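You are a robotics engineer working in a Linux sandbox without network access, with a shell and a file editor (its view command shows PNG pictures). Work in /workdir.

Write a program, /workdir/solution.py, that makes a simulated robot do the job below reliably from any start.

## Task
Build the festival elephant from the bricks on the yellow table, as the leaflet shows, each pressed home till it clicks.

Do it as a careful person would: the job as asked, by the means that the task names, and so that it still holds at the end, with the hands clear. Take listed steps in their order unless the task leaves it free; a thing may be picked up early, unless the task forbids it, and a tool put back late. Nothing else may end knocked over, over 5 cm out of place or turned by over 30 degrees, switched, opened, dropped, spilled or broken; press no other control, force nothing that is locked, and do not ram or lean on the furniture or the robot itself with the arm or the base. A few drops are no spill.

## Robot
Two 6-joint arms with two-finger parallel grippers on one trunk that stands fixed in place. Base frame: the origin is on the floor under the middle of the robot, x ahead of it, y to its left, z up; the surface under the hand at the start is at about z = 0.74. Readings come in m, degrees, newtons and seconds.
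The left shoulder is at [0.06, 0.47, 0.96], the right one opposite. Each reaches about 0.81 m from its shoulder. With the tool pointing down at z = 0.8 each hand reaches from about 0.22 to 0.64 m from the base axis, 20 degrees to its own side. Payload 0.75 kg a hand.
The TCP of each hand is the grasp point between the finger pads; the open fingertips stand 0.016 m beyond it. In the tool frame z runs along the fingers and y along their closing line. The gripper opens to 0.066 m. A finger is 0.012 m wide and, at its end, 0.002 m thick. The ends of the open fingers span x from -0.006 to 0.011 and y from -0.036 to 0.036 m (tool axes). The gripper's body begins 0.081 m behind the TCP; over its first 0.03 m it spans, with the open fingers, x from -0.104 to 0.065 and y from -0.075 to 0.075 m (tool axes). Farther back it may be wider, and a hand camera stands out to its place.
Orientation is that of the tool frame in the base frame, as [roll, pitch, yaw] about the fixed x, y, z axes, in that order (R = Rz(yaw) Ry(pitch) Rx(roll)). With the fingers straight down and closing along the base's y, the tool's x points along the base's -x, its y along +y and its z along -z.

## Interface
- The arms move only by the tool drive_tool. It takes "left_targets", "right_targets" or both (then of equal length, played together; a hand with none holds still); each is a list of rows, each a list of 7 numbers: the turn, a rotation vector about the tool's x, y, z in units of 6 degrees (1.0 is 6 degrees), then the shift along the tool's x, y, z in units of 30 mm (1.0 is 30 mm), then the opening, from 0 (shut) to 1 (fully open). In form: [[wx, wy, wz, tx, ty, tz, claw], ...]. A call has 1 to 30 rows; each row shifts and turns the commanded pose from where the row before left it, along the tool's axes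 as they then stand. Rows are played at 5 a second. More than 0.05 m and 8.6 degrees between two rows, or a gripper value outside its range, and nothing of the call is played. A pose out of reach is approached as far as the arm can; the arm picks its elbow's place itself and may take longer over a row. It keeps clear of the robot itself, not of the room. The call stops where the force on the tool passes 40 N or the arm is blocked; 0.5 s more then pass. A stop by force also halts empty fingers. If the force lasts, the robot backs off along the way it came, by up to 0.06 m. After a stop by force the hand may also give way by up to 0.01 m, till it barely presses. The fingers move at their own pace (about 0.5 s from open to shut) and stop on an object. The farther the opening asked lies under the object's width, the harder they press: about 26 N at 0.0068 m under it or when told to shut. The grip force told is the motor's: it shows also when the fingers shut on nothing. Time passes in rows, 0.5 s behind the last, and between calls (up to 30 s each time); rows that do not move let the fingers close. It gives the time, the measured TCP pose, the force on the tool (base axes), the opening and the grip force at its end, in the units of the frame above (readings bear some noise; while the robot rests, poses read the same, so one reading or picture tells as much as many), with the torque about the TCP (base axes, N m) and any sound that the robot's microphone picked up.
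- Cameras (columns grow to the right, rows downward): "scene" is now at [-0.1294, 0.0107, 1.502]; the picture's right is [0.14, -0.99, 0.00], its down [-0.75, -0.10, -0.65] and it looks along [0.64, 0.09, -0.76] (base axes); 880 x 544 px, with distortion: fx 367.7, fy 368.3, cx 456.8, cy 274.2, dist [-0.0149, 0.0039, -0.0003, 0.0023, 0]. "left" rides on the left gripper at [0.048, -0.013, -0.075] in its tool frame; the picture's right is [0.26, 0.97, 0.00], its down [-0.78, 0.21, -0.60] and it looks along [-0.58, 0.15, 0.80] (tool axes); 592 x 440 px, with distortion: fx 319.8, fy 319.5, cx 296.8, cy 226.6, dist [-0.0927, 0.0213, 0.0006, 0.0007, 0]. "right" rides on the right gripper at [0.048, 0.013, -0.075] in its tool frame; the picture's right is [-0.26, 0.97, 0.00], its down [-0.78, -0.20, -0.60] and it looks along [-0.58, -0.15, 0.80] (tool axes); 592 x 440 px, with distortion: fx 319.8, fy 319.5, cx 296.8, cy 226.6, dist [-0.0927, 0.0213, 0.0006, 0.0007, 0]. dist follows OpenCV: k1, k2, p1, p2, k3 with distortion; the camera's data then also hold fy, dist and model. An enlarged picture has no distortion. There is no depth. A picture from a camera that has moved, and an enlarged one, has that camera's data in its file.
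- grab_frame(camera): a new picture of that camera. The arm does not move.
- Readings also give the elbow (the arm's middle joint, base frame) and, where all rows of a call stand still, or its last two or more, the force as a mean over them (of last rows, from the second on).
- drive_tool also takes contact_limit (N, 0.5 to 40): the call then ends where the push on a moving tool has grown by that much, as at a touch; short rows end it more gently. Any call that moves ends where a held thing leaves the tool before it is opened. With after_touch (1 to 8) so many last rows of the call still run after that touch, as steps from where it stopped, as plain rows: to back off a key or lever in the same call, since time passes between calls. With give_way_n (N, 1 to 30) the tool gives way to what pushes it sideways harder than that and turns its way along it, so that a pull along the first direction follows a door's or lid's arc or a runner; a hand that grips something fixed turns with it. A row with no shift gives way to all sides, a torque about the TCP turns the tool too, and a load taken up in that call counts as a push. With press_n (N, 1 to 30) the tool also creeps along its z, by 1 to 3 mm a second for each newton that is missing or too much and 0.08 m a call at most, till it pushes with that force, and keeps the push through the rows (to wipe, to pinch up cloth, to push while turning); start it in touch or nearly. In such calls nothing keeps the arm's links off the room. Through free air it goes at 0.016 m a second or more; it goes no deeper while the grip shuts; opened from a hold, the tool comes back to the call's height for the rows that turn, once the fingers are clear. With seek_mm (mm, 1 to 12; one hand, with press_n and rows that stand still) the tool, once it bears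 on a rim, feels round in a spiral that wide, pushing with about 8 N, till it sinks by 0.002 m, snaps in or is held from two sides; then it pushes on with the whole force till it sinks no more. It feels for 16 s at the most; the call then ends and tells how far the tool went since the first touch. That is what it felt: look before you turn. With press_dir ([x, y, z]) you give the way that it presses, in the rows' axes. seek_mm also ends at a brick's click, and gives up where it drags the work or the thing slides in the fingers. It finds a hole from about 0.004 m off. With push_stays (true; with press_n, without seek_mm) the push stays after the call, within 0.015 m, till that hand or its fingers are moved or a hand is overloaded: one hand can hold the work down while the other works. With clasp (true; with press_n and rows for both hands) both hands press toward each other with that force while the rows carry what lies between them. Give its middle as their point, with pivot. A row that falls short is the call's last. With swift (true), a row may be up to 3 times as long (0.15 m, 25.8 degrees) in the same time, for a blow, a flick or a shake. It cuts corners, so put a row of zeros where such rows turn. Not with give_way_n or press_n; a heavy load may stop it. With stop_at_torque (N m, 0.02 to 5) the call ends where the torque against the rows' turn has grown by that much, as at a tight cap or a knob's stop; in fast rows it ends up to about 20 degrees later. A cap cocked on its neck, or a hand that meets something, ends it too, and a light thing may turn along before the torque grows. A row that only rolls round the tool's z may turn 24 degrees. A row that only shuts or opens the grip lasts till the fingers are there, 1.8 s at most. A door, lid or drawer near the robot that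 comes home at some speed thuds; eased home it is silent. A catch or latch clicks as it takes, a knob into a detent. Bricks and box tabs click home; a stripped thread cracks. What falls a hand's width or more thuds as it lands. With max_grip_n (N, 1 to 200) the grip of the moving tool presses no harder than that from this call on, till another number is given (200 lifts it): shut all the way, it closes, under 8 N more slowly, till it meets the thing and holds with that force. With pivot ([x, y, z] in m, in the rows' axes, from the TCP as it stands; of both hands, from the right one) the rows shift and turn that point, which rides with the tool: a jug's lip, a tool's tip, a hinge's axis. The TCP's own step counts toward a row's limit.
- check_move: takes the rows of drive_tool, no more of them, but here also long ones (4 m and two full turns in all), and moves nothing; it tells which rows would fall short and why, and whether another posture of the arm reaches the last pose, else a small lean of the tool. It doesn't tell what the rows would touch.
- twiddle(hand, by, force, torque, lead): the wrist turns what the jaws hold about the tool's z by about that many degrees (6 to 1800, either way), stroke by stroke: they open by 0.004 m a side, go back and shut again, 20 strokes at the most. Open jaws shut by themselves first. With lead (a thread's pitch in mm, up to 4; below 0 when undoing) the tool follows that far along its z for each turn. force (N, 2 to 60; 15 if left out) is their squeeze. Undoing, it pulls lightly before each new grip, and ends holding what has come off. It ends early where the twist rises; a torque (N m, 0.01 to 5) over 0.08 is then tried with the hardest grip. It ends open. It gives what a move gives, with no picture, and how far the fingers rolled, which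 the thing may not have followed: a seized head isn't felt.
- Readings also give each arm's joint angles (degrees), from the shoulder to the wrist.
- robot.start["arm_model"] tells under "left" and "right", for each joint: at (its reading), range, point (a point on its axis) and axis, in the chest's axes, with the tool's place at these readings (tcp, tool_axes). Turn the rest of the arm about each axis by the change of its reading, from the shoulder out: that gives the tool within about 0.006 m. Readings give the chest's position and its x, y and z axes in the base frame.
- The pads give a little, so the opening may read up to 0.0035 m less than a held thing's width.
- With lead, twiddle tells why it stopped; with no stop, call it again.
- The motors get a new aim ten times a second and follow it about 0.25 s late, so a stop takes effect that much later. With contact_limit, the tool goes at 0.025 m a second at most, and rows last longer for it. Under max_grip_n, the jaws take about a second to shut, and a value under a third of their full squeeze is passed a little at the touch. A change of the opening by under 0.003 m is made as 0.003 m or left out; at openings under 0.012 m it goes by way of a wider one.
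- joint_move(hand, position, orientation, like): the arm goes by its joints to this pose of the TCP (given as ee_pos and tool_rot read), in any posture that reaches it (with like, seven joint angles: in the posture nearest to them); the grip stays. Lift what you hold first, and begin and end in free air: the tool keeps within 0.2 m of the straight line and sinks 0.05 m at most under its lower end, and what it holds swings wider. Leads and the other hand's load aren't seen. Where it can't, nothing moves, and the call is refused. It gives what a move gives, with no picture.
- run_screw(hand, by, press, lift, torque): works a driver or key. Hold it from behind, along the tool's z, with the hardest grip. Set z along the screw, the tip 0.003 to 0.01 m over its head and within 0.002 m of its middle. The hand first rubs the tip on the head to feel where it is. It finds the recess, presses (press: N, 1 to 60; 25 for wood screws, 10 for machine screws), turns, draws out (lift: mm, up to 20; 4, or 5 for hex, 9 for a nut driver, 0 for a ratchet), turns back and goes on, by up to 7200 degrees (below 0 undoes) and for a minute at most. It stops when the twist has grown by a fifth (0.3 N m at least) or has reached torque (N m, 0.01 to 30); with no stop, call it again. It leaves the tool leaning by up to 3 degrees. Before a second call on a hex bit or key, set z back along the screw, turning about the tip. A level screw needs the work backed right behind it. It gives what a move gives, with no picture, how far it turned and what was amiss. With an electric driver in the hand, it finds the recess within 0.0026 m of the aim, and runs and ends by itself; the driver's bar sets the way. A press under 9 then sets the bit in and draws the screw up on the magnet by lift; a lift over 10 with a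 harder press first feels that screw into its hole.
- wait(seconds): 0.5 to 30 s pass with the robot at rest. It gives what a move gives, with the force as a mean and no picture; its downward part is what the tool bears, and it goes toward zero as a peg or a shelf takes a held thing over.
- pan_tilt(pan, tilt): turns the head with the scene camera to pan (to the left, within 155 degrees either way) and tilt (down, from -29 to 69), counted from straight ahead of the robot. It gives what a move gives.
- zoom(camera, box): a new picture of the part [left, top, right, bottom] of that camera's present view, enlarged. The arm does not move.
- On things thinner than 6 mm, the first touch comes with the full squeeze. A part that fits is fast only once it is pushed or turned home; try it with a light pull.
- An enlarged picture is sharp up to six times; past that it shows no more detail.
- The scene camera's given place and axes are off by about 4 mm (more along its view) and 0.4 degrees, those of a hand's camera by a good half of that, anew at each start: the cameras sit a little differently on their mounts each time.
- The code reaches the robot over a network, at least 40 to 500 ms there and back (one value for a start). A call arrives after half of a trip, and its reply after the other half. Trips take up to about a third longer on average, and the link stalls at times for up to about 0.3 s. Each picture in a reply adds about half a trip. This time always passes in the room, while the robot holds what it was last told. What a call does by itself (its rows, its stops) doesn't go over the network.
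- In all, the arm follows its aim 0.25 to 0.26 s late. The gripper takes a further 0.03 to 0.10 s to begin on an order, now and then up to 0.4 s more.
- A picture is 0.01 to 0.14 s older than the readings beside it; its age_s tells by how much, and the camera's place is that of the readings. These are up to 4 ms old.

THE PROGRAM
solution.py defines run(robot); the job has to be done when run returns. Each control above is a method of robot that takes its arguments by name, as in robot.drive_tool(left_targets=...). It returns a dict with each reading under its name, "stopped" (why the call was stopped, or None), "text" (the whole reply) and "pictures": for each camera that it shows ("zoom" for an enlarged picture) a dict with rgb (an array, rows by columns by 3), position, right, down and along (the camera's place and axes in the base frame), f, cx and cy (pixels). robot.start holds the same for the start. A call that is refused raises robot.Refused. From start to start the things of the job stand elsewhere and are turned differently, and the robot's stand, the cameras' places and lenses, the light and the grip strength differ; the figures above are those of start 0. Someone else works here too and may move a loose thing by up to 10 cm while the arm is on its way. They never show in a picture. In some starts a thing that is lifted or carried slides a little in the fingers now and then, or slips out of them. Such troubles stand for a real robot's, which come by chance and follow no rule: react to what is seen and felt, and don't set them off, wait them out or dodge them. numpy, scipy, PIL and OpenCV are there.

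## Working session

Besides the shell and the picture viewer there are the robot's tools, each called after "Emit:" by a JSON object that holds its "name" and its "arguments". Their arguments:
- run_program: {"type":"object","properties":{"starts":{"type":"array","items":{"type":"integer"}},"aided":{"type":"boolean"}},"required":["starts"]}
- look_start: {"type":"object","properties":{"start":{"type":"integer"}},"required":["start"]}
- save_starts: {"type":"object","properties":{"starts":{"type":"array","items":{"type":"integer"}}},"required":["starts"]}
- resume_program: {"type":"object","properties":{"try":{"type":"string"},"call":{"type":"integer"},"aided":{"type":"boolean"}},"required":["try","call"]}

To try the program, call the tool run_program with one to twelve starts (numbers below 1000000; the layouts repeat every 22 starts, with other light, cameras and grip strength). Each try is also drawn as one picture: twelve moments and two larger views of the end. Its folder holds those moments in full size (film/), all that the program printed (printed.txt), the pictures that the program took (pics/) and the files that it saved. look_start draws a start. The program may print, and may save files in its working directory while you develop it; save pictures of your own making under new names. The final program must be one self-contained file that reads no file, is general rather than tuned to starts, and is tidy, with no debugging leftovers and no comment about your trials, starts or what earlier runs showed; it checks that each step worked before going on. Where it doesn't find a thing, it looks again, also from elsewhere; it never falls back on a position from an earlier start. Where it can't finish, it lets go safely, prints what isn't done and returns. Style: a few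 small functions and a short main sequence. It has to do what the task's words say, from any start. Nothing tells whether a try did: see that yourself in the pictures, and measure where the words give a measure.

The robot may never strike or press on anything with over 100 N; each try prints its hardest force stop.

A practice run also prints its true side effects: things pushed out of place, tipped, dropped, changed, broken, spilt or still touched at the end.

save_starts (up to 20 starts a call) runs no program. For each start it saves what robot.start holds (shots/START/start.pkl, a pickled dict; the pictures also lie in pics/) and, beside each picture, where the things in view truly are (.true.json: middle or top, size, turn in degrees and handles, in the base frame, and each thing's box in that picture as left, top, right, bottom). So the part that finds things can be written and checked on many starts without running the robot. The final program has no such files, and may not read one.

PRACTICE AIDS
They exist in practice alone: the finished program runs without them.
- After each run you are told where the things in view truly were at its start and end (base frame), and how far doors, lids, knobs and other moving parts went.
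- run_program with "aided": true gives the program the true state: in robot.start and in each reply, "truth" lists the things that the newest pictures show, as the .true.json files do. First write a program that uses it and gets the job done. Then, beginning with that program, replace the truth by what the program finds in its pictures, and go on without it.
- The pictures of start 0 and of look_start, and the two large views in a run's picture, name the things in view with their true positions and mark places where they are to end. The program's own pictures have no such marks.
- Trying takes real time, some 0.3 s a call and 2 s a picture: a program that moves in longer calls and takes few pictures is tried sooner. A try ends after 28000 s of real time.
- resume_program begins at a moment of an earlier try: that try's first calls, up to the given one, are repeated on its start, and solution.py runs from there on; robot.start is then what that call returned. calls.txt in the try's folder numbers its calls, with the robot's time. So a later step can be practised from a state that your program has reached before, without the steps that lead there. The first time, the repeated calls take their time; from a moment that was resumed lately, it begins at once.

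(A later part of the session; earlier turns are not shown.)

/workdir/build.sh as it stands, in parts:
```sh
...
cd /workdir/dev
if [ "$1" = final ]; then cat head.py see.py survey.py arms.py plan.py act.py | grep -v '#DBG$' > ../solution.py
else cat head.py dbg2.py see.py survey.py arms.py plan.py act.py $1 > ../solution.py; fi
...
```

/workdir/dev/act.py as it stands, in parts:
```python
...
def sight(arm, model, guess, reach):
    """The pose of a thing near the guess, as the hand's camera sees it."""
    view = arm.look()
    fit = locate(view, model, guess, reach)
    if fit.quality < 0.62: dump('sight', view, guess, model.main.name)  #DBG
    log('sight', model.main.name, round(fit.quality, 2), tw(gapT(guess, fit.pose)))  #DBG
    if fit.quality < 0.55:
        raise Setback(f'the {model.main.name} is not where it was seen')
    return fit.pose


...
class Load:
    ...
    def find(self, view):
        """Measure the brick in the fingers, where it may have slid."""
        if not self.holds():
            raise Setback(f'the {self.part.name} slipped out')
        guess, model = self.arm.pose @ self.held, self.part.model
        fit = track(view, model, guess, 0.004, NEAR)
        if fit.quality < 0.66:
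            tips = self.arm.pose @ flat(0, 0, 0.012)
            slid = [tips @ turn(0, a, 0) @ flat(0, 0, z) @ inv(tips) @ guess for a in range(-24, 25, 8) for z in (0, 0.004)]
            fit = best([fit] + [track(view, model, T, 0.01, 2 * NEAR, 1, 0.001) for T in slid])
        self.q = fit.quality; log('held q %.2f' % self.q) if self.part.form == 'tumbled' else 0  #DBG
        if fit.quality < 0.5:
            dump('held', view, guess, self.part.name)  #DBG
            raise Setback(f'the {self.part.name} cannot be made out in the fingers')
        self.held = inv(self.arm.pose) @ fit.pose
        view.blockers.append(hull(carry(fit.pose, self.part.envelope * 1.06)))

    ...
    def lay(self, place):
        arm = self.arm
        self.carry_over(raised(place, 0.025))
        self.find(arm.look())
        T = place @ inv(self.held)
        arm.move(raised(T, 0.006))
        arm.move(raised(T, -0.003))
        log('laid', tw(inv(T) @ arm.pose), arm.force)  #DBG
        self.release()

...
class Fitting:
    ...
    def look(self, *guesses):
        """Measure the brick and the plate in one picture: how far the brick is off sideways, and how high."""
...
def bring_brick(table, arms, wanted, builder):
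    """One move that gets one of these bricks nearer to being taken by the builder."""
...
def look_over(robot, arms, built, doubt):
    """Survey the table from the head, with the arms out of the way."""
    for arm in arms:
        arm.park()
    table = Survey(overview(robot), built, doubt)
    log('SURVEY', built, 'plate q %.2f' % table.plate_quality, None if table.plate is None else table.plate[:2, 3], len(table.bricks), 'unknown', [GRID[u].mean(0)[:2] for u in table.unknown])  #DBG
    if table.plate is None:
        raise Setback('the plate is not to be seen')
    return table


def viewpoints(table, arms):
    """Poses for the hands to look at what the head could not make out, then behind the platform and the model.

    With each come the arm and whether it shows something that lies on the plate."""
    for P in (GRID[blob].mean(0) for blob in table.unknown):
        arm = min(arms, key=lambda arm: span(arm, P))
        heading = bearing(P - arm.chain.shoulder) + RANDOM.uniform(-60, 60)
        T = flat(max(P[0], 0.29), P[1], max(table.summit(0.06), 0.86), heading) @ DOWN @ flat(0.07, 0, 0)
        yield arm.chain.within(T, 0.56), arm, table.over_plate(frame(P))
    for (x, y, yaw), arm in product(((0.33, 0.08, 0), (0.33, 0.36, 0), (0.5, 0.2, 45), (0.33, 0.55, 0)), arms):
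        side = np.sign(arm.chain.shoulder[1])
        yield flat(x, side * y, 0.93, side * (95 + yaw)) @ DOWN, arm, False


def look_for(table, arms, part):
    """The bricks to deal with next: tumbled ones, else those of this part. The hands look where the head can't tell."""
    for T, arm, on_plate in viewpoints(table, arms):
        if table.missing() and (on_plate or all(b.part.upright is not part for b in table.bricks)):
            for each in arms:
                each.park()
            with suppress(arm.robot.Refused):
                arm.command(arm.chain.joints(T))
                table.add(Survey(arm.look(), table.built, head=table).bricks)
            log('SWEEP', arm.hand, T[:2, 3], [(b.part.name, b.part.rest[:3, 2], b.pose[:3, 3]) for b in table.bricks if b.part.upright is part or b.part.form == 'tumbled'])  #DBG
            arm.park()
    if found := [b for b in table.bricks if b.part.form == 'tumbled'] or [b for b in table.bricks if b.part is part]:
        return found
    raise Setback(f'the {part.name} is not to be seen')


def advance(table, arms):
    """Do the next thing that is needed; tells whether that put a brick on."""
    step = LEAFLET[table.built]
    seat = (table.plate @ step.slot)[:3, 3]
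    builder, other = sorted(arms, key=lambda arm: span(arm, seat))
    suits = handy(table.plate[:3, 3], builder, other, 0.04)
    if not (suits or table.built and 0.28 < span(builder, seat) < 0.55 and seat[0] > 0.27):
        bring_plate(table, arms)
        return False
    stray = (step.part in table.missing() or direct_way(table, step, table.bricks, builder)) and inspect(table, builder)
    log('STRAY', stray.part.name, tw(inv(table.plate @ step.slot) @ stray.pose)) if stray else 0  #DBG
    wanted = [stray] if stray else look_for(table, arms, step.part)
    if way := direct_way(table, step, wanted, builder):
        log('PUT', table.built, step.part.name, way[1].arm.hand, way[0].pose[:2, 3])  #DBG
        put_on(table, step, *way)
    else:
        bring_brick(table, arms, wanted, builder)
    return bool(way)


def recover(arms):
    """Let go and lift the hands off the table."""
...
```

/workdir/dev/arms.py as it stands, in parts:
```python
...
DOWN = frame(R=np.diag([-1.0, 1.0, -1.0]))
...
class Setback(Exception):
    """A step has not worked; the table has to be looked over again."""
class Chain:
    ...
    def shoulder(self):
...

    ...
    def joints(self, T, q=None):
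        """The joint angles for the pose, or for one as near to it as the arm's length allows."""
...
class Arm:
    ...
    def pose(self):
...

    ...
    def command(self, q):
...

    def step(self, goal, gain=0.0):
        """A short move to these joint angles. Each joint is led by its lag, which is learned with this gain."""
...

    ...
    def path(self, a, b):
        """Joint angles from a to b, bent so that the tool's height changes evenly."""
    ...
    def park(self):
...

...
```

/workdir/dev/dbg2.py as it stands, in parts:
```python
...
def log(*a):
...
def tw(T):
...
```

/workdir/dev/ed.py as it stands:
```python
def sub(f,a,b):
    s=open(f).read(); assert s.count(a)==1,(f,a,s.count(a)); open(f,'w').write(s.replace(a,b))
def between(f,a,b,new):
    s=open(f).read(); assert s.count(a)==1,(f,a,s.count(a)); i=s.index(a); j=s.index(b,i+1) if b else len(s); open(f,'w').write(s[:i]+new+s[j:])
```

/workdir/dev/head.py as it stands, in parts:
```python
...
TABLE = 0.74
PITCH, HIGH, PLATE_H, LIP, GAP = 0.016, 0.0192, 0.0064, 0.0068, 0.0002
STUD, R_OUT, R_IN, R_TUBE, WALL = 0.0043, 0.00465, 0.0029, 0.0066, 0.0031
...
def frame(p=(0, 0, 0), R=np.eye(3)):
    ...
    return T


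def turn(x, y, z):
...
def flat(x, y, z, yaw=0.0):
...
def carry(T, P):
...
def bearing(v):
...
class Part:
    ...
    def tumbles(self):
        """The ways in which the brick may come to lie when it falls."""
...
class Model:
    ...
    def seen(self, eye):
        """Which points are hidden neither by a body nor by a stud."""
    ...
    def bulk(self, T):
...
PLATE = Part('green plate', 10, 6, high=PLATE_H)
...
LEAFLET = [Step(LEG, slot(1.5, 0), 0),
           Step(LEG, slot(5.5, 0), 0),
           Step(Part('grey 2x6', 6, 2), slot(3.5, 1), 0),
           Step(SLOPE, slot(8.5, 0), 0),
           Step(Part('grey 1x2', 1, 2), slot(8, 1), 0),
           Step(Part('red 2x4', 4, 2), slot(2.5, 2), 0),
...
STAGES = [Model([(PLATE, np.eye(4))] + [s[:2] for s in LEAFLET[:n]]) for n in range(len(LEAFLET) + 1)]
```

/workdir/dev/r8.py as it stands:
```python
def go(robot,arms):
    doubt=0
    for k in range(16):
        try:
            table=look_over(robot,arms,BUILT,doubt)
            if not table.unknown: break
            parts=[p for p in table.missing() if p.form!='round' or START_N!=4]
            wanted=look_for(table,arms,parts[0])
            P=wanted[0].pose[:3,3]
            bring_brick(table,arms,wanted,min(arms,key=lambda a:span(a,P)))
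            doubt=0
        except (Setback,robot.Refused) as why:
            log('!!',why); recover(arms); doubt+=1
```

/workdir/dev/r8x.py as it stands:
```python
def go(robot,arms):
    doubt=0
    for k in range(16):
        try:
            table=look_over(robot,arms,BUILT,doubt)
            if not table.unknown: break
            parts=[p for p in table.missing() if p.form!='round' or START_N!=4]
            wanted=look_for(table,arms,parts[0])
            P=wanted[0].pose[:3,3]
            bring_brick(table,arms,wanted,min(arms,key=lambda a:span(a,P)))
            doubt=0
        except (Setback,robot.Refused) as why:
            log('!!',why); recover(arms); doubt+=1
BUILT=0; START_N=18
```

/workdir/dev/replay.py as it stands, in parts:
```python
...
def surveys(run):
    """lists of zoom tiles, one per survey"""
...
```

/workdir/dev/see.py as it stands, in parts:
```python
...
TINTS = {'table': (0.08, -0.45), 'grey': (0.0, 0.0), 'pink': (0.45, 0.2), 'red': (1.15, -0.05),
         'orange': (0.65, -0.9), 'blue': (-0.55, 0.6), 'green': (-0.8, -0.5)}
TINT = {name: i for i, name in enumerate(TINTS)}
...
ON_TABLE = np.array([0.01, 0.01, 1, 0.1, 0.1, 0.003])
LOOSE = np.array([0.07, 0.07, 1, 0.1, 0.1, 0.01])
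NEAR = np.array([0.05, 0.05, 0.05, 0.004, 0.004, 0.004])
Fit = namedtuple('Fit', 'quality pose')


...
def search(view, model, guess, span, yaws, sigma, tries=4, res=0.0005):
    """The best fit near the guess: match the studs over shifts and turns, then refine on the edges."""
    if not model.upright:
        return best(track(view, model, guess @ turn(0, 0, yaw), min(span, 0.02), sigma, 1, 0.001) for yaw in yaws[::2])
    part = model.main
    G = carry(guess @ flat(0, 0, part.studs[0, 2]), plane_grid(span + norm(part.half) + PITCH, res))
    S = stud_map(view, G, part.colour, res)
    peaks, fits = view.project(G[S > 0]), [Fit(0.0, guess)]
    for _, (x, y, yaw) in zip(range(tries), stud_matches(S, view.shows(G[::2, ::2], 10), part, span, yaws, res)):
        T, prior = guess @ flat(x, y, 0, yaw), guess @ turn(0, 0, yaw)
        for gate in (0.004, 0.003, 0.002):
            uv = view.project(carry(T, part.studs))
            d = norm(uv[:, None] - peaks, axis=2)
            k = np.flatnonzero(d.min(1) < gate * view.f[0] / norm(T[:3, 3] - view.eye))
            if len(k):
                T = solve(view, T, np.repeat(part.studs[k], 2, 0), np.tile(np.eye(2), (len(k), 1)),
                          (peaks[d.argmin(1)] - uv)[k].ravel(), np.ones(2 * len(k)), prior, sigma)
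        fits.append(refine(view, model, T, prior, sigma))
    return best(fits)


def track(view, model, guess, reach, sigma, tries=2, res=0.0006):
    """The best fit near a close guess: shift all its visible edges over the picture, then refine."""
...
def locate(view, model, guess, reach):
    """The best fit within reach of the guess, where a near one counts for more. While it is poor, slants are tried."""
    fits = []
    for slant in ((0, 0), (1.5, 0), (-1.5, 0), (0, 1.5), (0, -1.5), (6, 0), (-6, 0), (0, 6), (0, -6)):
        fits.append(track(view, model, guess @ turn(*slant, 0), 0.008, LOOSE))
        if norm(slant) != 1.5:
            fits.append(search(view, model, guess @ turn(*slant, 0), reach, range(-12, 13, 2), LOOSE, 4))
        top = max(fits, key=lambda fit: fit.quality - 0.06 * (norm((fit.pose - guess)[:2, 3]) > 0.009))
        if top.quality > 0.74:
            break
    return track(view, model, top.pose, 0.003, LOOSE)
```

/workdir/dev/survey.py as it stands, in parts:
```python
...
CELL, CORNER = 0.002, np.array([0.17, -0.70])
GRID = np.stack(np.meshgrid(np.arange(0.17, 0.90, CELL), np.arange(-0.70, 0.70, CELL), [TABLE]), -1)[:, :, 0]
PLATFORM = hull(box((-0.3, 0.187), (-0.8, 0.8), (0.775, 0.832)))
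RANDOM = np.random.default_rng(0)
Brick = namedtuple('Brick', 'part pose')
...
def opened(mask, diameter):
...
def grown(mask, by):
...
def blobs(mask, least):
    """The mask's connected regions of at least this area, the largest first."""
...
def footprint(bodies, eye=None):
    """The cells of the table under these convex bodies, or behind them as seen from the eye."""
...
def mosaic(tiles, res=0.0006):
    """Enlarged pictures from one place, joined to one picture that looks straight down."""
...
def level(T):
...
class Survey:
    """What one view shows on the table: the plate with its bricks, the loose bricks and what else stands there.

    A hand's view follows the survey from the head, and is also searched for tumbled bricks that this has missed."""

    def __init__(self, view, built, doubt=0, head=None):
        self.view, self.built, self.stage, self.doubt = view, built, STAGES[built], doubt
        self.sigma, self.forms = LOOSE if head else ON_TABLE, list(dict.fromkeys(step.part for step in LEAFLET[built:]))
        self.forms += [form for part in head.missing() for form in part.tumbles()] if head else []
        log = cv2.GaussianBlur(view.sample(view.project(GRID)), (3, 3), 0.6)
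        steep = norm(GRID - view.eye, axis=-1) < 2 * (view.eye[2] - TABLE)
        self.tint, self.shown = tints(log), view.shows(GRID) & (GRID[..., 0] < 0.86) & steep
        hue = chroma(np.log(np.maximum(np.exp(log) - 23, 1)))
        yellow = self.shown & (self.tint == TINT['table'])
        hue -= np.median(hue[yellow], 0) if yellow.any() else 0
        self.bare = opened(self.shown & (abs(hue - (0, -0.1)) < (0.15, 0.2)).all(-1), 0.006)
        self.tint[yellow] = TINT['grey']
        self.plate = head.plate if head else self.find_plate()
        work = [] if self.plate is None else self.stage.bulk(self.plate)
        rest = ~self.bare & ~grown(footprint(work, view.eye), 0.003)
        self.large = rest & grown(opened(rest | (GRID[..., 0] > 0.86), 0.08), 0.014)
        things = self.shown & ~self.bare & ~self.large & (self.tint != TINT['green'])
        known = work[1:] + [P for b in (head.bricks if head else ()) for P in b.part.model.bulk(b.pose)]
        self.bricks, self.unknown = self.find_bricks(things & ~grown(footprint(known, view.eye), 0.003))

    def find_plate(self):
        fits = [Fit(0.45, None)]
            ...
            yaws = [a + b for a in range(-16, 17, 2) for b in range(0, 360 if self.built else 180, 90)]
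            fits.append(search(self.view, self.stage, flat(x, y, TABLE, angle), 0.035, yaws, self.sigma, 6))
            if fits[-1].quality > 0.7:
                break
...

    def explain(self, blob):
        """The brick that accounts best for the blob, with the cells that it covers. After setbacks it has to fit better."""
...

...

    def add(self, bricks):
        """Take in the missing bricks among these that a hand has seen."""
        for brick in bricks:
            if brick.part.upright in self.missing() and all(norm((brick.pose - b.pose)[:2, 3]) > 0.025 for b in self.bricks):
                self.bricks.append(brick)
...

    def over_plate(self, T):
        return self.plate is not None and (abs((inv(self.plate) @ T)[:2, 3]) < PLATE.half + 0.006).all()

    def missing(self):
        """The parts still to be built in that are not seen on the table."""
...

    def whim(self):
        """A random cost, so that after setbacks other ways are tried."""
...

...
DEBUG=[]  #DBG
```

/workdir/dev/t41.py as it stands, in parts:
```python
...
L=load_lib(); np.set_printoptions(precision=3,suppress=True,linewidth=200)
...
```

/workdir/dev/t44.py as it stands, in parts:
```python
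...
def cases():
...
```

Emit:
{"name": "resume_program", "arguments": {"try": "031_start18", "call": 369}}

```text
start 18: the program ran to its end; ended at 496 s after 145 calls; force stops 0; side effects: none; picture: runs/032_start18/film.png
truly, at the start (base frame, m): green base plate middle [0.484, 0.053, 0.745], turned -90.0 degrees; grey two-by-two brick middle [0.607, 0.091, 0.752], turned -155.0 degrees; grey two-by-two brick middle [0.612, 0.004, 0.752], turned 6.0 degrees; grey two-by-six brick middle [0.461, 0.192, 0.752], turned -40.0 degrees; grey two-by-two sloped brick middle [0.745, 0.349, 0.752], turned -5.0 degrees; grey one-by-two brick middle [0.482, 0.276, 0.752], turned 84.0 degrees; red two-by-four brick middle [0.486, -0.265, 0.752], turned -138.0 degrees; grey two-by-four brick middle [0.461, -0.145, 0.752], turned 92.0 degrees; pink two-by-four brick middle [0.691, -0.132, 0.752], turned 14.0 degrees; grey two-by-two sloped brick middle [0.381, 0.015, 0.752], turned 110.0 degrees; blue two-by-two brick middle [0.31, 0.194, 0.752], turned -82.0 degrees; orange round brick middle [0.3, 0.052, 0.752], turned 134.0 degrees
truly, at the end (base frame, m): green base plate middle [0.484, 0.053, 0.745], turned -90.0 degrees; grey two-by-two brick middle [0.434, 0.298, 0.756], turned -26.0 degrees; grey two-by-two brick middle [0.612, 0.004, 0.752], turned 6.0 degrees; grey two-by-six brick middle [0.461, 0.192, 0.752], turned -40.0 degrees; grey two-by-two sloped brick middle [0.745, 0.349, 0.752], turned -5.0 degrees; grey one-by-two brick middle [0.509, 0.269, 0.752], turned 91.0 degrees; red two-by-four brick middle [0.479, -0.3, 0.752], turned 82.0 degrees; grey two-by-four brick middle [0.461, -0.145, 0.752], turned 92.0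 degrees; pink two-by-four brick middle [0.691, -0.132, 0.752], turned 14.0 degrees; grey two-by-two sloped brick middle [0.313, -0.037, 0.746], turned 120.0 degrees; blue two-by-two brick middle [0.31, 0.194, 0.752], turned -82.0 degrees; orange round brick middle [0.323, 0.067, 0.756], turned -58.0 degrees
```

```bash
cd /workdir; grep -v "bias\|gripped" runs/032_start18/log.txt | cut -c1-230 | head -50
```

```text
[10 256s] SURVEY 0 plate q 0.93 [0.484 0.053] 6 unknown [array([ 0.488, -0.307]), array([0.446, 0.301]), array([ 0.318, -0.036]), array([0.331, 0.067]), array([0.52 , 0.273])]
[10 256s] !! no way is found to take the grey 2x2
[19 267s] SURVEY 0 plate q 0.93 [0.484 0.053] 6 unknown [array([ 0.488, -0.307]), array([0.446, 0.301]), array([ 0.318, -0.036]), array([0.331, 0.067]), array([0.52 , 0.273])]
[19 267s] !! no way is found to take the grey 2x2
[28 278s] SURVEY 0 plate q 0.93 [0.484 0.053] 6 unknown [array([ 0.488, -0.307]), array([0.446, 0.301]), array([ 0.318, -0.036]), array([0.331, 0.067]), array([0.52 , 0.273])]
[28 278s] !! no way is found to take the grey 2x2
[37 288s] SURVEY 0 plate q 0.93 [0.484 0.053] 6 unknown [array([ 0.488, -0.307]), array([0.446, 0.301]), array([ 0.318, -0.036]), array([0.331, 0.067]), array([0.52 , 0.273])]
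[37 288s] !! no way is found to take the grey 2x2
[46 299s] SURVEY 0 plate q 0.93 [0.484 0.053] 6 unknown [array([ 0.488, -0.307]), array([0.446, 0.301]), array([ 0.318, -0.036]), array([0.331, 0.067]), array([0.52 , 0.273])]
[46 299s] !! no way is found to take the grey 2x2
[55 310s] SURVEY 0 plate q 0.93 [0.484 0.053] 6 unknown [array([ 0.488, -0.307]), array([0.446, 0.301]), array([ 0.318, -0.036]), array([0.331, 0.067]), array([0.52 , 0.273])]
[55 310s] !! no way is found to take the grey 2x2
[64 321s] SURVEY 0 plate q 0.93 [0.484 0.053] 6 unknown [array([ 0.488, -0.307]), array([0.446, 0.301]), array([ 0.318, -0.036]), array([0.331, 0.067]), array([0.52 , 0.273])]
[64 321s] !! no way is found to take the grey 2x2
[73 332s] SURVEY 0 plate q 0.93 [0.484 0.053] 6 unknown [array([ 0.488, -0.307]), array([0.446, 0.301]), array([ 0.318, -0.036]), array([0.331, 0.067]), array([0.52 , 0.273])]
[73 332s] !! no way is found to take the grey 2x2
[82 343s] SURVEY 0 plate q 0.93 [0.484 0.053] 6 unknown [array([ 0.488, -0.307]), array([0.446, 0.302]), array([ 0.318, -0.036]), array([0.331, 0.067]), array([0.52 , 0.273])]
[82 343s] !! no way is found to take the grey 2x2
[91 354s] SURVEY 0 plate q 0.93 [0.484 0.053] 6 unknown [array([ 0.488, -0.307]), array([0.446, 0.301]), array([ 0.318, -0.036]), array([0.331, 0.067]), array([0.52 , 0.273])]
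[91 354s] !! no way is found to take the grey 2x2
[100 365s] SURVEY 0 plate q 0.93 [0.484 0.053] 6 unknown [array([ 0.488, -0.307]), array([0.446, 0.301]), array([ 0.318, -0.036]), array([0.331, 0.067]), array([0.52 , 0.273])]
[100 365s] !! no way is found to take the grey 2x2
[109 376s] SURVEY 0 plate q 0.93 [0.484 0.053] 6 unknown [array([ 0.488, -0.307]), array([0.446, 0.301]), array([ 0.318, -0.036]), array([0.331, 0.067]), array([0.52 , 0.273])]
[109 376s] !! no way is found to take the grey 2x2
[118 387s] SURVEY 0 plate q 0.93 [0.484 0.053] 6 unknown [array([ 0.488, -0.307]), array([0.446, 0.301]), array([ 0.318, -0.036]), array([0.331, 0.067]), array([0.52 , 0.273])]
[118 387s] !! no way is found to take the grey 2x2
[127 398s] SURVEY 0 plate q 0.93 [0.484 0.053] 6 unknown [array([ 0.488, -0.307]), array([0.446, 0.301]), array([ 0.318, -0.036]), array([0.331, 0.067]), array([0.52 , 0.273])]
[127 398s] !! no way is found to take the grey 2x2
[136 409s] SURVEY 0 plate q 0.93 [0.484 0.053] 6 unknown [array([ 0.488, -0.307]), array([0.446, 0.301]), array([ 0.318, -0.036]), array([0.331, 0.067]), array([0.52 , 0.273])]
[136 409s] !! no way is found to take the grey 2x2
[145 420s] SURVEY 0 plate q 0.93 [0.484 0.053] 6 unknown [array([ 0.488, -0.307]), array([0.446, 0.301]), array([ 0.318, -0.036]), array([0.331, 0.067]), array([0.52 , 0.273])]
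[145 421s] !! no way is found to take the grey 2x2
```

```bash
cd /workdir/dev; python - <<'EOF'
from ed import *
sub('act.py',"""        if table.missing() and (on_plate or all(b.part.upright is not part for b in table.bricks)):
""","""        lost = part in table.missing() and (table.doubt or all(b.part is not part for b in table.bricks))
        if lost or on_plate and table.missing():
""")
sub('r8.py',"doubt=0\n    for k","doubt=1\n    for k")
sub('r8.py',"            doubt=0\n","            doubt=1\n")
sub('r8.py',"recover(arms); doubt+=1","recover(arms); doubt+=1\n            if doubt>4: break")
EOF
(cat r8.py; echo "BUILT=0; START_N=18") > r8x.py; cd ..; python res.py 18 dev/r8x.py
```

```text
(no output)
```

Emit:
{"name": "resume_program", "arguments": {"try": "031_start18", "call": 369}}

```text
start 18: the program ran to its end; ended at 1061 s after 242 calls; force stops 1, the hardest at 52 N; side effects: none; picture: runs/033_start18/film.png
truly, at the start (base frame, m): green base plate middle [0.484, 0.053, 0.745], turned -90.0 degrees; grey two-by-two brick middle [0.607, 0.091, 0.752], turned -155.0 degrees; grey two-by-two brick middle [0.612, 0.004, 0.752], turned 6.0 degrees; grey two-by-six brick middle [0.461, 0.192, 0.752], turned -40.0 degrees; grey two-by-two sloped brick middle [0.745, 0.349, 0.752], turned -5.0 degrees; grey one-by-two brick middle [0.482, 0.276, 0.752], turned 84.0 degrees; red two-by-four brick middle [0.486, -0.265, 0.752], turned -138.0 degrees; grey two-by-four brick middle [0.461, -0.145, 0.752], turned 92.0 degrees; pink two-by-four brick middle [0.691, -0.132, 0.752], turned 14.0 degrees; grey two-by-two sloped brick middle [0.381, 0.015, 0.752], turned 110.0 degrees; blue two-by-two brick middle [0.31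, 0.194, 0.752], turned -82.0 degrees; orange round brick middle [0.3, 0.052, 0.752], turned 134.0 degrees
truly, at the end (base frame, m): green base plate middle [0.484, 0.053, 0.745], turned -90.0 degrees; grey two-by-two brick middle [0.442, 0.294, 0.756], turned -26.0 degrees; grey two-by-two brick middle [0.612, 0.004, 0.752], turned 6.0 degrees; grey two-by-six brick middle [0.461, 0.192, 0.752], turned -40.0 degrees; grey two-by-two sloped brick middle [0.745, 0.349, 0.752], turned -5.0 degrees; grey one-by-two brick middle [0.509, 0.269, 0.752], turned 91.0 degrees; red two-by-four brick middle [0.546, -0.244, 0.752], turned 92.0 degrees; grey two-by-four brick middle [0.461, -0.145, 0.752], turned 92.0 degrees; pink two-by-four brick middle [0.691, -0.132, 0.752], turned 14.0 degrees; grey two-by-two sloped brick middle [0.385, -0.054, 0.752], turned -4.0 degrees; blue two-by-two brick middle [0.31, 0.194, 0.752], turned -82.0 degrees; orange round brick middle [0.323, 0.067, 0.756], turned -58.0 degrees
```

```bash
cd /workdir; grep -v "bias\|gripped\| off " runs/033_start18/log.txt | sed 's/array//g' | cut -c1-250 | head -120
```

```text
[10 11s] SURVEY 0 plate q 0.93 [0.484 0.053] 6 unknown [([ 0.488, -0.307]), ([0.446, 0.301]), ([ 0.318, -0.036]), ([0.331, 0.067]), ([0.52 , 0.273])]
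[12 43s] SWEEP right [ 0.433 -0.349] [('grey 2x2', ([0., 0., 1.]), ([0.611, 0.003, 0.74 ])), ('tumbled red 2x4', ([ 0., -0., -1.]), ([ 0.484, -0.298,  0.74 ]))]
[16 121s] SWEEP left [0.402 0.356] [('grey 2x2', ([0., 0., 1.]), ([0.611, 0.003, 0.74 ])), ('tumbled red 2x4', ([ 0., -0., -1.]), ([ 0.484, -0.298,  0.74 ])), ('tumbled grey 2x2', ([-1.,  0.,  0.]), ([0.438, 0.289, 0.74 ])), ('tumbled grey 1x2', ([ 0
[18 137s] RELAY tumbled red 2x4 [ 0.484 -0.298] roll 89 right t30 [ 0.542 -0.311]
[20 140s] sight red 2x4 0.93 (-2.6 -6.0 0.8 | 0.1 0.2 -0.7)
[22 142s] sight red 2x4 0.94 (-0.6 0.1 -0.4 | 0.1 -0.8 0.0)
[24 144s] sight red 2x4 0.94 (-0.3 -0.7 -0.1 | -0.0 -0.9 -0.1)
[27 152s] held q 0.91
[29 154s] laid (2.1 0.2 1.2 | -0.1 0.0 -0.1) [-3.8 -3.2  4.9]
[44 168s] SURVEY 0 plate q 0.93 [0.484 0.053] 6 unknown [([ 0.567, -0.319]), ([0.446, 0.301]), ([ 0.318, -0.036]), ([0.331, 0.067]), ([0.52 , 0.273])]
[46 199s] SWEEP right [ 0.497 -0.31 ] [('grey 2x2', ([0., 0., 1.]), ([0.611, 0.003, 0.74 ])), ('tumbled red 2x4', ([-1.,  0.,  0.]), ([ 0.544, -0.3  ,  0.74 ]))]
[50 255s] SWEEP left [0.376 0.305] [('grey 2x2', ([0., 0., 1.]), ([0.611, 0.003, 0.74 ])), ('tumbled red 2x4', ([-1.,  0.,  0.]), ([ 0.544, -0.3  ,  0.74 ])), ('tumbled grey 1x2', ([-1.,  0.,  0.]), ([0.439, 0.294, 0.74 ]))]
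[54 287s] SWEEP right [ 0.254 -0.064] [('grey 2x2', ([0., 0., 1.]), ([0.611, 0.003, 0.74 ])), ('tumbled red 2x4', ([-1.,  0.,  0.]), ([ 0.544, -0.3  ,  0.74 ])), ('tumbled grey 1x2', ([-1.,  0.,  0.]), ([0.439, 0.294, 0.74 ])), ('tumbled grey slope',
[58 316s] SWEEP left [0.261 0.071] [('grey 2x2', ([0., 0., 1.]), ([0.611, 0.003, 0.74 ])), ('tumbled red 2x4', ([-1.,  0.,  0.]), ([ 0.544, -0.3  ,  0.74 ])), ('tumbled grey 1x2', ([-1.,  0.,  0.]), ([0.439, 0.294, 0.74 ])), ('tumbled grey slope', ([
[62 338s] SWEEP left [0.466 0.317] [('grey 2x2', ([0., 0., 1.]), ([0.611, 0.003, 0.74 ])), ('tumbled red 2x4', ([-1.,  0.,  0.]), ([ 0.544, -0.3  ,  0.74 ])), ('tumbled grey 1x2', ([-1.,  0.,  0.]), ([0.439, 0.294, 0.74 ])), ('tumbled grey slope', ([
[66 352s] SWEEP left [0.33 0.08] [('grey 2x2', ([0., 0., 1.]), ([0.611, 0.003, 0.74 ])), ('tumbled red 2x4', ([-1.,  0.,  0.]), ([ 0.544, -0.3  ,  0.74 ])), ('tumbled grey 1x2', ([-1.,  0.,  0.]), ([0.439, 0.294, 0.74 ])), ('tumbled grey slope', ([-0
[69 359s] SWEEP right [ 0.33 -0.08] [('grey 2x2', ([0., 0., 1.]), ([0.611, 0.003, 0.74 ])), ('tumbled red 2x4', ([-1.,  0.,  0.]), ([ 0.544, -0.3  ,  0.74 ])), ('tumbled grey 1x2', ([-1.,  0.,  0.]), ([0.439, 0.294, 0.74 ])), ('tumbled grey slope', (
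[72 363s] SWEEP left [0.33 0.36] [('grey 2x2', ([0., 0., 1.]), ([0.611, 0.003, 0.74 ])), ('tumbled red 2x4', ([-1.,  0.,  0.]), ([ 0.544, -0.3  ,  0.74 ])), ('tumbled grey 1x2', ([-1.,  0.,  0.]), ([0.439, 0.294, 0.74 ])), ('tumbled grey slope', ([-0
[75 372s] SWEEP right [ 0.33 -0.36] [('grey 2x2', ([0., 0., 1.]), ([0.611, 0.003, 0.74 ])), ('tumbled red 2x4', ([-1.,  0.,  0.]), ([ 0.544, -0.3  ,  0.74 ])), ('tumbled grey 1x2', ([-1.,  0.,  0.]), ([0.439, 0.294, 0.74 ])), ('tumbled grey slope', (
[78 400s] SWEEP left [0.5 0.2] [('grey 2x2', ([0., 0., 1.]), ([0.611, 0.003, 0.74 ])), ('tumbled red 2x4', ([-1.,  0.,  0.]), ([ 0.544, -0.3  ,  0.74 ])), ('tumbled grey 1x2', ([-1.,  0.,  0.]), ([0.439, 0.294, 0.74 ])), ('tumbled grey slope', ([-0.6
[81 419s] SWEEP right [ 0.5 -0.2] [('grey 2x2', ([0., 0., 1.]), ([0.611, 0.003, 0.74 ])), ('tumbled red 2x4', ([-1.,  0.,  0.]), ([ 0.544, -0.3  ,  0.74 ])), ('tumbled grey 1x2', ([-1.,  0.,  0.]), ([0.439, 0.294, 0.74 ])), ('tumbled grey slope', ([-
[84 425s] SWEEP left [0.33 0.55] [('grey 2x2', ([0., 0., 1.]), ([0.611, 0.003, 0.74 ])), ('tumbled red 2x4', ([-1.,  0.,  0.]), ([ 0.544, -0.3  ,  0.74 ])), ('tumbled grey 1x2', ([-1.,  0.,  0.]), ([0.439, 0.294, 0.74 ])), ('tumbled grey slope', ([-0
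[87 433s] SWEEP right [ 0.33 -0.55] [('grey 2x2', ([0., 0., 1.]), ([0.611, 0.003, 0.74 ])), ('tumbled red 2x4', ([-1.,  0.,  0.]), ([ 0.544, -0.3  ,  0.74 ])), ('tumbled grey 1x2', ([-1.,  0.,  0.]), ([0.439, 0.294, 0.74 ])), ('tumbled grey slope', (
[88 437s] RELAY tumbled grey slope [ 0.314 -0.03 ] roll 89 right t38 [ 0.391 -0.045]
[90 440s] sight grey slope 0.81 (3.0 -2.7 -2.2 | 0.1 1.0 -0.4)
[92 442s] sight grey slope 0.86 (-1.2 -0.1 0.5 | 0.2 0.2 -0.3)
[94 444s] sight grey slope 0.86 (-0.4 -0.2 0.5 | 0.0 -0.0 0.1)
[97 452s] held q 0.87
[99 454s] laid (-2.0 2.5 -0.6 | -0.3 -0.2 0.5) [-3.3 -4.7  7.9]
[114 468s] SURVEY 0 plate q 0.93 [0.484 0.053] 7 unknown [([ 0.567, -0.319]), ([0.446, 0.301]), ([0.331, 0.067]), ([0.52 , 0.273])]
[116 489s] SWEEP right [ 0.54  -0.384] [('grey 2x2', ([0., 0., 1.]), ([0.611, 0.003, 0.74 ])), ('tumbled red 2x4', ([-1.,  0.,  0.]), ([ 0.549, -0.298,  0.74 ]))]
[120 511s] SWEEP left [0.387 0.264] [('grey 2x2', ([0., 0., 1.]), ([0.611, 0.003, 0.74 ])), ('tumbled red 2x4', ([-1.,  0.,  0.]), ([ 0.549, -0.298,  0.74 ])), ('tumbled grey 2x2', ([-1.,  0.,  0.]), ([0.433, 0.294, 0.74 ]))]
[122 519s] RELAY tumbled red 2x4 [ 0.549 -0.298] roll 84 right t38 [ 0.557 -0.204]
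[124 524s] sight red 2x4 0.72 (-7.1 -4.8 -1.2 | -0.8 0.2 0.3)
[126 530s] sight red 2x4 0.58 (-0.7 0.1 1.7 | 7.3 1.4 -1.7)
[128 535s] sight red 2x4 0.69 (-0.9 -2.1 -1.7 | -7.4 -1.1 1.4)
[131 541s] sight red 2x4 0.61 (0.3 0.9 2.0 | 0.7 -0.6 -1.1)
[134 546s] sight red 2x4 0.61 (-0.5 -0.7 -0.5 | -0.4 0.1 0.7)
[137 552s] sight red 2x4 0.56 (2.5 0.7 0.5 | 0.8 -2.1 -0.5)
[141 563s] held q 0.87
[143 566s] laid (1.7 -0.7 -0.1 | 0.1 0.1 0.1) [-3.3 -0.5  3.9]
[158 581s] SURVEY 0 plate q 0.93 [0.484 0.053] 8 unknown [([0.446, 0.301]), ([0.331, 0.067]), ([0.52 , 0.273])]
[160 618s] SWEEP left [0.429 0.369] [('grey 2x2', ([0., 0., 1.]), ([0.611, 0.003, 0.74 ])), ('tumbled grey 2x2', ([-1.,  0.,  0.]), ([0.437, 0.287, 0.74 ])), ('tumbled grey 1x2', ([ 0., -0., -1.]), ([0.516, 0.263, 0.74 ]))]
[162 633s] RELAY tumbled grey 2x2 [0.437 0.287] roll 84 left t38 [0.353 0.263]
[164 637s] sight grey 2x2 0.54 (6.8 6.6 -1.3 | -2.8 -0.2 1.0)
[164 637s] !! the grey 2x2 is not where it was seen
[178 652s] SURVEY 0 plate q 0.93 [0.484 0.053] 8 unknown [([0.446, 0.302]), ([0.331, 0.067]), ([0.52 , 0.273])]
[180 684s] SWEEP left [0.388 0.34 ] [('grey 2x2', ([0., 0., 1.]), ([0.611, 0.003, 0.74 ])), ('tumbled grey 2x2', ([-1.,  0.,  0.]), ([0.438, 0.289, 0.74 ])), ('tumbled grey 1x2', ([ 0., -0., -1.]), ([0.516, 0.265, 0.74 ]))]
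[182 698s] RELAY tumbled grey 2x2 [0.438 0.289] roll 80 left t30 [0.354 0.263]
[184 703s] sight grey 2x2 0.57 (3.6 -2.5 0.6 | -8.9 -0.2 1.5)
[186 708s] sight grey 2x2 0.58 (-4.2 -4.4 -0.6 | -4.4 1.8 -0.1)
[188 713s] sight grey 2x2 0.68 (-3.4 -2.2 -2.0 | -7.1 4.2 -0.6)
[191 718s] sight grey 2x2 0.68 (-4.0 -7.5 -5.0 | -8.0 5.2 -3.0)
[194 723s] sight grey 2x2 0.74 (7.1 11.6 -14.5 | 1.9 -0.6 0.0)
[196 727s] !! the left hand was stopped: stopped (left hand): the force on the tool passed its limit at 52 N (the readings are from after the stop); the commanded pose is now the measured one
[210 740s] SURVEY 0 plate q 0.93 [0.484 0.053] 8 unknown [([0.454, 0.297]), ([0.331, 0.067]), ([0.52 , 0.273]), ([0.584, 0.689])]
[212 754s] SWEEP left [0.396 0.259] [('grey 2x2', ([0., 0., 1.]), ([0.611, 0.003, 0.74 ])), ('tumbled grey 2x2', ([-1.,  0.,  0.]), ([0.462, 0.289, 0.74 ]))]
[214 761s] RELAY tumbled grey 2x2 [0.462 0.289] roll 89 left t-48 [0.511 0.341]
[217 765s] sight grey 2x2 0.79 (-15.1 -2.5 0.8 | 3.0 -1.6 0.6)
[217 765s] !! a thing seems to have moved
[231 778s] SURVEY 0 plate q 0.93 [0.484 0.053] 8 unknown [([0.454, 0.298]), ([0.331, 0.067]), ([0.52 , 0.273]), ([0.586, 0.688])]
[233 803s] SWEEP left [0.389 0.323] [('grey 2x2', ([0., 0., 1.]), ([0.611, 0.003, 0.74 ])), ('tumbled grey 2x2', ([-1.,  0.,  0.]), ([0.459, 0.286, 0.74 ])), ('tumbled grey 1x2', ([ 0., -0., -1.]), ([0.546, 0.259, 0.74 ]))]
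[235 814s] RELAY tumbled grey 2x2 [0.459 0.286] roll 80 left t30 [0.503 0.341]
[237 819s] sight grey 2x2 0.57 (-11.5 9.0 -3.2 | 4.0 -1.1 2.7)
[239 825s] sight grey 2x2 0.65 (-3.7 1.0 1.2 | -2.4 5.7 0.0)
[239 825s] !! a thing seems to have moved
```

```bash
cd /workdir/dev; cat > t46.py <<'EOF'
from t44 import *
k=int(sys.argv[1]); num=lambda p:int(os.path.basename(p).split('_')[0])
LOOSE=L.LOOSE
for j,(run,name,P,got) in enumerate(cases()):
    if j%2!=k: continue
    v=L.mosaic([pic(p) for p in next(t for t in surveys(run) if num(t[0])>num(got[0]))])
    H=L.Survey(v,0); part={s.part.name:s.part for s in L.LEAFLET}[name]
    blob=min(H.unknown,key=lambda u:L.norm(L.GRID[u].mean(0)[:2]-P[:2]))
    H.forms=[f for p in H.missing() for f in p.tumbles()]; L.DEBUG.clear(); t0=time.time()
    b,_=H.explain(blob)
    opts=sorted(L.DEBUG,key=lambda d:-d[4])[:2]
    print(run[4:],name,P[:2],'%ds'%(time.time()-t0),b and (b.pose[:2,3],round(L.bearing(b.pose[:,0]))),[(d[0][-8:],d[1],float(d[2]),float(d[4])) for d in opts],flush=True)
EOF
export OMP_NUM_THREADS=1 OPENBLAS_NUM_THREADS=1; timeout 560 python t46.py 0 > /tmp/a0 & timeout 560 python t46.py 1 > /tmp/a1; wait; cat /tmp/a0 /tmp/a1
```

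```text
start4 grey slope [0.506 0.388] 10s (array([0.509, 0.389]), -69) [('ey slope', [-1, 0, 0], 0.76, 2.62), ('ey slope', [0, 1, 0], 0.66, 2.46)]
start4 grey 1x2 [0.362 0.42 ] 17s (array([0.369, 0.42 ]), -101) [('grey 1x2', [-1, 0, 0], 0.82, 2.7)]
start4 red 2x4 [ 0.442 -0.156] 7s (array([ 0.451, -0.153]), 98) [(' red 2x4', [-1, 0, 0], 0.83, 2.78), (' red 2x4', [0, -1, 0], 0.52, 2.28)]
start1 grey 1x2 [ 0.298 -0.076] 16s (array([ 0.296, -0.078]), 144) [('grey 1x2', [0, -1, 0], 0.78, 2.7), ('ey slope', [0, -1, 0], 0.5, 2.13)]
start1 red 2x4 [ 0.49  -0.428] 23s (array([ 0.497, -0.425]), -53) [(' red 2x4', [0, 0, -1], 0.91, 2.89), ('grey 1x2', [-1, 0, 0], 0.6, 1.98)]
start18 orange round [0.314 0.068] 3s (array([0.323, 0.067]), -145) [('ge round', [-1, 0, 0], 0.78, 2.72)]
start18 grey 1x2 [0.506 0.276] 16s (array([0.512, 0.282]), 155) [('grey 1x2', [0, -1, 0], 0.81, 2.67), ('ey slope', [0, -1, 0], 0.6, 2.3)]
start18 red 2x4 [ 0.49 -0.3 ] 7s (array([ 0.496, -0.3  ]), 82) [(' red 2x4', [-1, 0, 0], 0.8, 2.75), (' red 2x4', [0, -1, 0], 0.51, 2.38)]
start18 grey 2x2 [0.426 0.292] 21s (array([0.434, 0.297]), -116) [('grey 2x2', [-1, 0, 0], 0.84, 2.72), ('ey slope', [0, 1, 0], 0.81, 2.62)]
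start4 pink 2x4 [0.41  0.116] 7s (array([0.412, 0.114]), 13) [('pink 2x4', [-1, 0, 0], 0.87, 2.82)]
start4 grey 1x2 [0.394 0.42 ] 16s (array([0.4  , 0.423]), -99) [('grey 1x2', [0, 0, -1], 0.85, 2.73)]
start1 grey slope [0.33  0.068] 10s (array([0.325, 0.068]), 120) [('ey slope', [-1, 0, 0], 0.77, 2.68), ('ey slope', [0, -1, 0], 0.73, 2.6)]
start1 red 2x4 [ 0.474 -0.412] 24s (array([ 0.481, -0.413]), -54) [(' red 2x4', [-1, 0, 0], 0.86, 2.83), ('ey slope', [0, -1, 0], 0.57, 1.99)]
start1 grey 2x2 [ 0.346 -0.268] 22s (array([ 0.353, -0.267]), 132) [('grey 2x2', [-1, 0, 0], 0.81, 2.73), ('ey slope', [0, -1, 0], 0.77, 2.62)]
start18 grey slope [ 0.314 -0.044] 10s (array([ 0.312, -0.036]), 120) [('ey slope', [-1, 0, -1], 0.9, 2.85), ('ey slope', [-1, 0, 0], 0.45, 2.0)]
start18 grey 1x2 [0.506 0.26 ] 16s (array([0.508, 0.268]), 0) [('grey 1x2', [0, 0, -1], 0.87, 2.83)]
start18 red 2x4 [ 0.474 -0.3  ] 7s (array([ 0.478, -0.301]), 82) [(' red 2x4', [0, 0, -1], 0.94, 2.9), (' red 2x4', [0, -1, 0], 0.47, 2.14)]
```

```bash
cd /workdir/dev; python - <<'EOF'
from ed import *
between('survey.py','''    """What one view shows on the table''',"        log = cv2.Gauss",'''    """What one view shows on the table: the plate with its bricks, the loose bricks and what else stands there.

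    A hand's view is searched only for what the survey from the head has missed."""

    def __init__(self, view, built, doubt=0, head=None):
        self.view, self.built, self.stage, self.doubt, self.head = view, built, STAGES[built], doubt, head
''')
between('survey.py',"        self.bricks, self.unknown = self.find_bricks(things &","    def find_plate",'''        self.bricks, self.unknown = [], []
        self.find_bricks(things & ~grown(footprint(known, view.eye), 0.003), fallen=False)
        if self.unknown and self.missing():
            self.find_bricks(np.any(self.unknown, 0), fallen=True)

''')
sub('survey.py',"0.035, yaws, self.sigma, 6))","0.035, yaws, ON_TABLE, 6))")
between('survey.py',"    def explain(self, blob):","    def add(",'''    def guesses(self, blob, fallen):
        """Rounds of parts, each with a pose behind the blob. A brick that has fallen by the plate may lean on it."""
        P = (GRID[blob].min(0) + GRID[blob].max(0)) / 2
        ray, floor = (self.view.eye - P) / (self.view.eye[2] - TABLE), (PLATE_H + STUD) * self.over_plate(P)
        share = np.bincount(self.tint[blob], minlength=len(TINTS)) / blob.sum()
        parts = [form for part in self.missing() for form in [part] + part.tumbles()] if fallen else self.needed()
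        parts = [p for p in parts if share[TINT[p.colour]] > 0.15 and 0.3 * 4 * p.half.prod() < blob.sum() * CELL ** 2]
        for slant in SLANTS if fallen and self.over_plate(P, 0.04) else SLANTS[:1]:
            yield [(p, frame(P + ray * (floor + p.top / 2)) @ turn(*slant, 0) @ flat(0, 0, -p.top / 2)) for p in parts]

    def explain(self, blob, fallen):
        """The brick that accounts best for the blob, with the cells that it covers. After setbacks it has to fit better."""
        span, options = np.clip(np.ptp(GRID[blob], axis=0).max() / 2 - 0.005, 0.02, 0.1), []
        for guesses in self.guesses(blob, fallen):
            for part, guess in guesses:
                raised_up = self.over_plate(guess[:3, 3], 0.025 * fallen)
                sigma = LOOSE if raised_up or self.head else ON_TABLE
                fit = search(self.view, part.model, guess, span, range(0, part.period, 5), sigma, 2)
                cover = footprint(part.model.bulk(fit.pose), self.view.eye) & self.shown
                filled, shared = (cover & ~self.bare).sum() / (cover.sum() + 1), (cover & blob).sum()
                least = 0.62 if fallen or raised_up else min(0.45 + 0.04 * self.doubt, 0.62)
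                if fit.quality > least and filled > 0.65 and shared > 0.4 * cover.sum():
                    brick = Brick(part, fit.pose if raised_up else level(fit.pose))
                    options.append((fit.quality + filled + shared / blob.sum(), brick, cover))
                    DEBUG.append((part.name, part.rest[:3, 2].round().astype(int).tolist(), round(fit.quality, 2), round(filled, 2), round(options[-1][0], 2), fit.pose[:3, 3].round(3)))  #DBG
            if any(option[0] > 2.65 for option in options):
                break
        return max(options, key=lambda option: option[0])[1:] if options else (None, blob)

    def find_bricks(self, things, fallen):
        self.unknown = []
        while found := blobs(things := opened(things, 0.01), 0.0003):
            brick, cover = self.explain(found[0], fallen)
            self.bricks += [brick] if brick else []
            self.unknown += [] if brick else [cover]
            things &= ~grown(cover, 0.002)

''')
between('survey.py',"    def over_plate(","    def whim",'''    def over_plate(self, P, margin=0.0):
        return self.plate is not None and (abs(carry(inv(self.plate), P)[:2]) < PLATE.half + margin).all()

    def needed(self):
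        return self.head.missing() if self.head else Counter(step.part for step in LEAFLET[self.built:])

    def missing(self):
        """The parts still to be built in that are not seen on the table."""
        return self.needed() - Counter(b.part.upright for b in self.bricks)

''')
sub('survey.py',"RANDOM = np","SLANTS = [(0, 0)] + [(a * x, a * y) for a in (18, 40) for x, y in ((1, 0), (-1, 0), (0, 1), (0, -1))]\nRANDOM = np")
sub('survey.py',"if brick.part.upright in self.missing() and all(","if all(")
sub('survey.py','"""Take in the missing bricks among these that a hand has seen."""','"""Take in the bricks that a hand has seen."""')
# stiff prior
sub('see.py',"NEAR = np.array([0.05, 0.05, 0.05, 0.004, 0.004, 0.004])\n","NEAR = np.array([0.05, 0.05, 0.05, 0.004, 0.004, 0.004])\nFIRM = np.array([0.002, 0.002, 1, 0.1, 0.1, 0.0005])  # a tumbled brick may show just one plain face\n")
sub('see.py',"""    fits = []
    for slant in""","""    if not model.upright:
        return track(view, model, search(view, model, guess, reach, range(-12, 13, 2), FIRM).pose, 0.003, FIRM)
    fits = []
    for slant in""")
sub('act.py',"    if fit.quality < 0.55:\n        raise Setback(f'the {model.main.name}","    if fit.quality < (0.55 if model.upright else 0.45):\n        raise Setback(f'the {model.main.name}")
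sub('act.py',"        self.find(arm.look())\n        T = place","        if self.part.model.upright:\n            self.find(arm.look())\n        T = place")
sub('act.py',"; log('held q %.2f' % self.q) if self.part.form == 'tumbled' else 0","")
between('act.py',"def viewpoints(","def advance",'''def look_for(table, arms, part):
    """The bricks to deal with next: fallen ones, else those of this part.

    Where the head shows none, the hands look behind the platform and the model."""
    for (x, y, yaw), arm in product(((0.33, 0.08, 0), (0.33, 0.36, 0), (0.5, 0.2, 45), (0.33, 0.55, 0)), arms):
        if part not in table.missing() or not table.doubt and any(b.part is part for b in table.bricks):
            break
        for each in arms:
            each.park()
        side, (dx, dy) = np.sign(arm.chain.shoulder[1]), RANDOM.uniform(-0.03, 0.03, 2) * min(table.doubt, 1)
        arm.command(arm.chain.joints(flat(x + dx, side * y + dy, 0.93, side * (95 + yaw)) @ DOWN))
        table.add(Survey(arm.look(), table.built, head=table).bricks)
        log('SWEEP', arm.hand, [(b.part.name, b.pose[:3, 3]) for b in table.bricks if b.part.upright is part])  #DBG
        arm.park()
    fallen = [b for b in table.bricks if b.part.form == 'tumbled' or table.over_plate(b.pose[:3, 3]) or b.pose[2, 2] < 0.99]
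    if found := fallen or [b for b in table.bricks if b.part is part]:
        return found
    raise Setback(f'the {part.name} is not to be seen')


''')
sub('act.py',"len(table.bricks), 'unknown'","len(table.bricks), [(b.part.name, b.part.rest[:3, 2].round(), tw(b.pose)) for b in table.bricks if b.part.form == 'tumbled' or b.pose[2, 3] != TABLE], 'unknown'")
EOF
grep -n "over_plate\|self.sigma" survey.py act.py plan.py | cut -c1-140
cat > r8.py <<'EOF'
def go(robot,arms):
    doubt=0
    for k in range(20):
        try:
            table=look_over(robot,arms,BUILT,doubt)
            wanted=[b for b in table.bricks if b.part.form=='tumbled' or b.pose[2,3]!=TABLE]
            if not wanted: break
            P=wanted[0].pose[:3,3]
            bring_brick(table,arms,wanted,min(arms,key=lambda a:span(a,P)))
            doubt=0
        except (Setback,robot.Refused) as why:
            log('!!',why); recover(arms); doubt+=1
            if doubt>4: break
EOF
(cat r8.py; echo "BUILT=0; START_N=18") > r8x.py; cd ..; python res.py 18 dev/r8x.py
```

```text
survey.py:128:        ray, floor = (self.view.eye - P) / (self.view.eye[2] - TABLE), (PLATE_H + STUD) * self.over_plate(P)
survey.py:132:        for slant in SLANTS if fallen and self.over_plate(P, 0.04) else SLANTS[:1]:
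survey.py:140:                raised_up = self.over_plate(guess[:3, 3], 0.025 * fallen)
survey.py:169:    def over_plate(self, P, margin=0.0):
act.py:348:    fallen = [b for b in table.bricks if b.part.form == 'tumbled' or table.over_plate(b.pose[:3, 3]) or b.pose[2, 2] < 0.99]
```

Emit:
{"name": "resume_program", "arguments": {"try": "031_start18", "call": 369}}

```text
start 18: the program ran to its end; ended at 826 s after 212 calls; force stops 0; side effects: none; picture: runs/034_start18/film.png
truly, at the start (base frame, m): green base plate middle [0.484, 0.053, 0.745], turned -90.0 degrees; grey two-by-two brick middle [0.607, 0.091, 0.752], turned -155.0 degrees; grey two-by-two brick middle [0.612, 0.004, 0.752], turned 6.0 degrees; grey two-by-six brick middle [0.461, 0.192, 0.752], turned -40.0 degrees; grey two-by-two sloped brick middle [0.745, 0.349, 0.752], turned -5.0 degrees; grey one-by-two brick middle [0.482, 0.276, 0.752], turned 84.0 degrees; red two-by-four brick middle [0.486, -0.265, 0.752], turned -138.0 degrees; grey two-by-four brick middle [0.461, -0.145, 0.752], turned 92.0 degrees; pink two-by-four brick middle [0.691, -0.132, 0.752], turned 14.0 degrees; grey two-by-two sloped brick middle [0.381, 0.015, 0.752], turned 110.0 degrees; blue two-by-two brick middle [0.31, 0.194, 0.752], turned -82.0 degrees; orange round brick middle [0.3, 0.052, 0.752], turned 134.0 degrees
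truly, at the end (base frame, m): green base plate middle [0.484, 0.053, 0.745], turned -90.0 degrees; grey two-by-two brick middle [0.411, 0.295, 0.752], turned -179.0 degrees; grey two-by-two brick middle [0.612, 0.004, 0.752], turned 6.0 degrees; grey two-by-six brick middle [0.461, 0.192, 0.752], turned -40.0 degrees; grey one-by-two brick middle [0.509, 0.269, 0.752], turned 91.0 degrees; red two-by-four brick middle [0.443, -0.289, 0.752], turned -94.0 degrees; grey two-by-four brick middle [0.461, -0.145, 0.752], turned 92.0 degrees; pink two-by-four brick middle [0.691, -0.132, 0.752], turned 14.0 degrees; grey two-by-two sloped brick middle [0.335, -0.025, 0.752], turned 120.0 degrees; blue two-by-two brick middle [0.31, 0.194, 0.752], turned -82.0 degrees; orange round brick middle [0.323, 0.067, 0.756], turned -58.0 degrees
```

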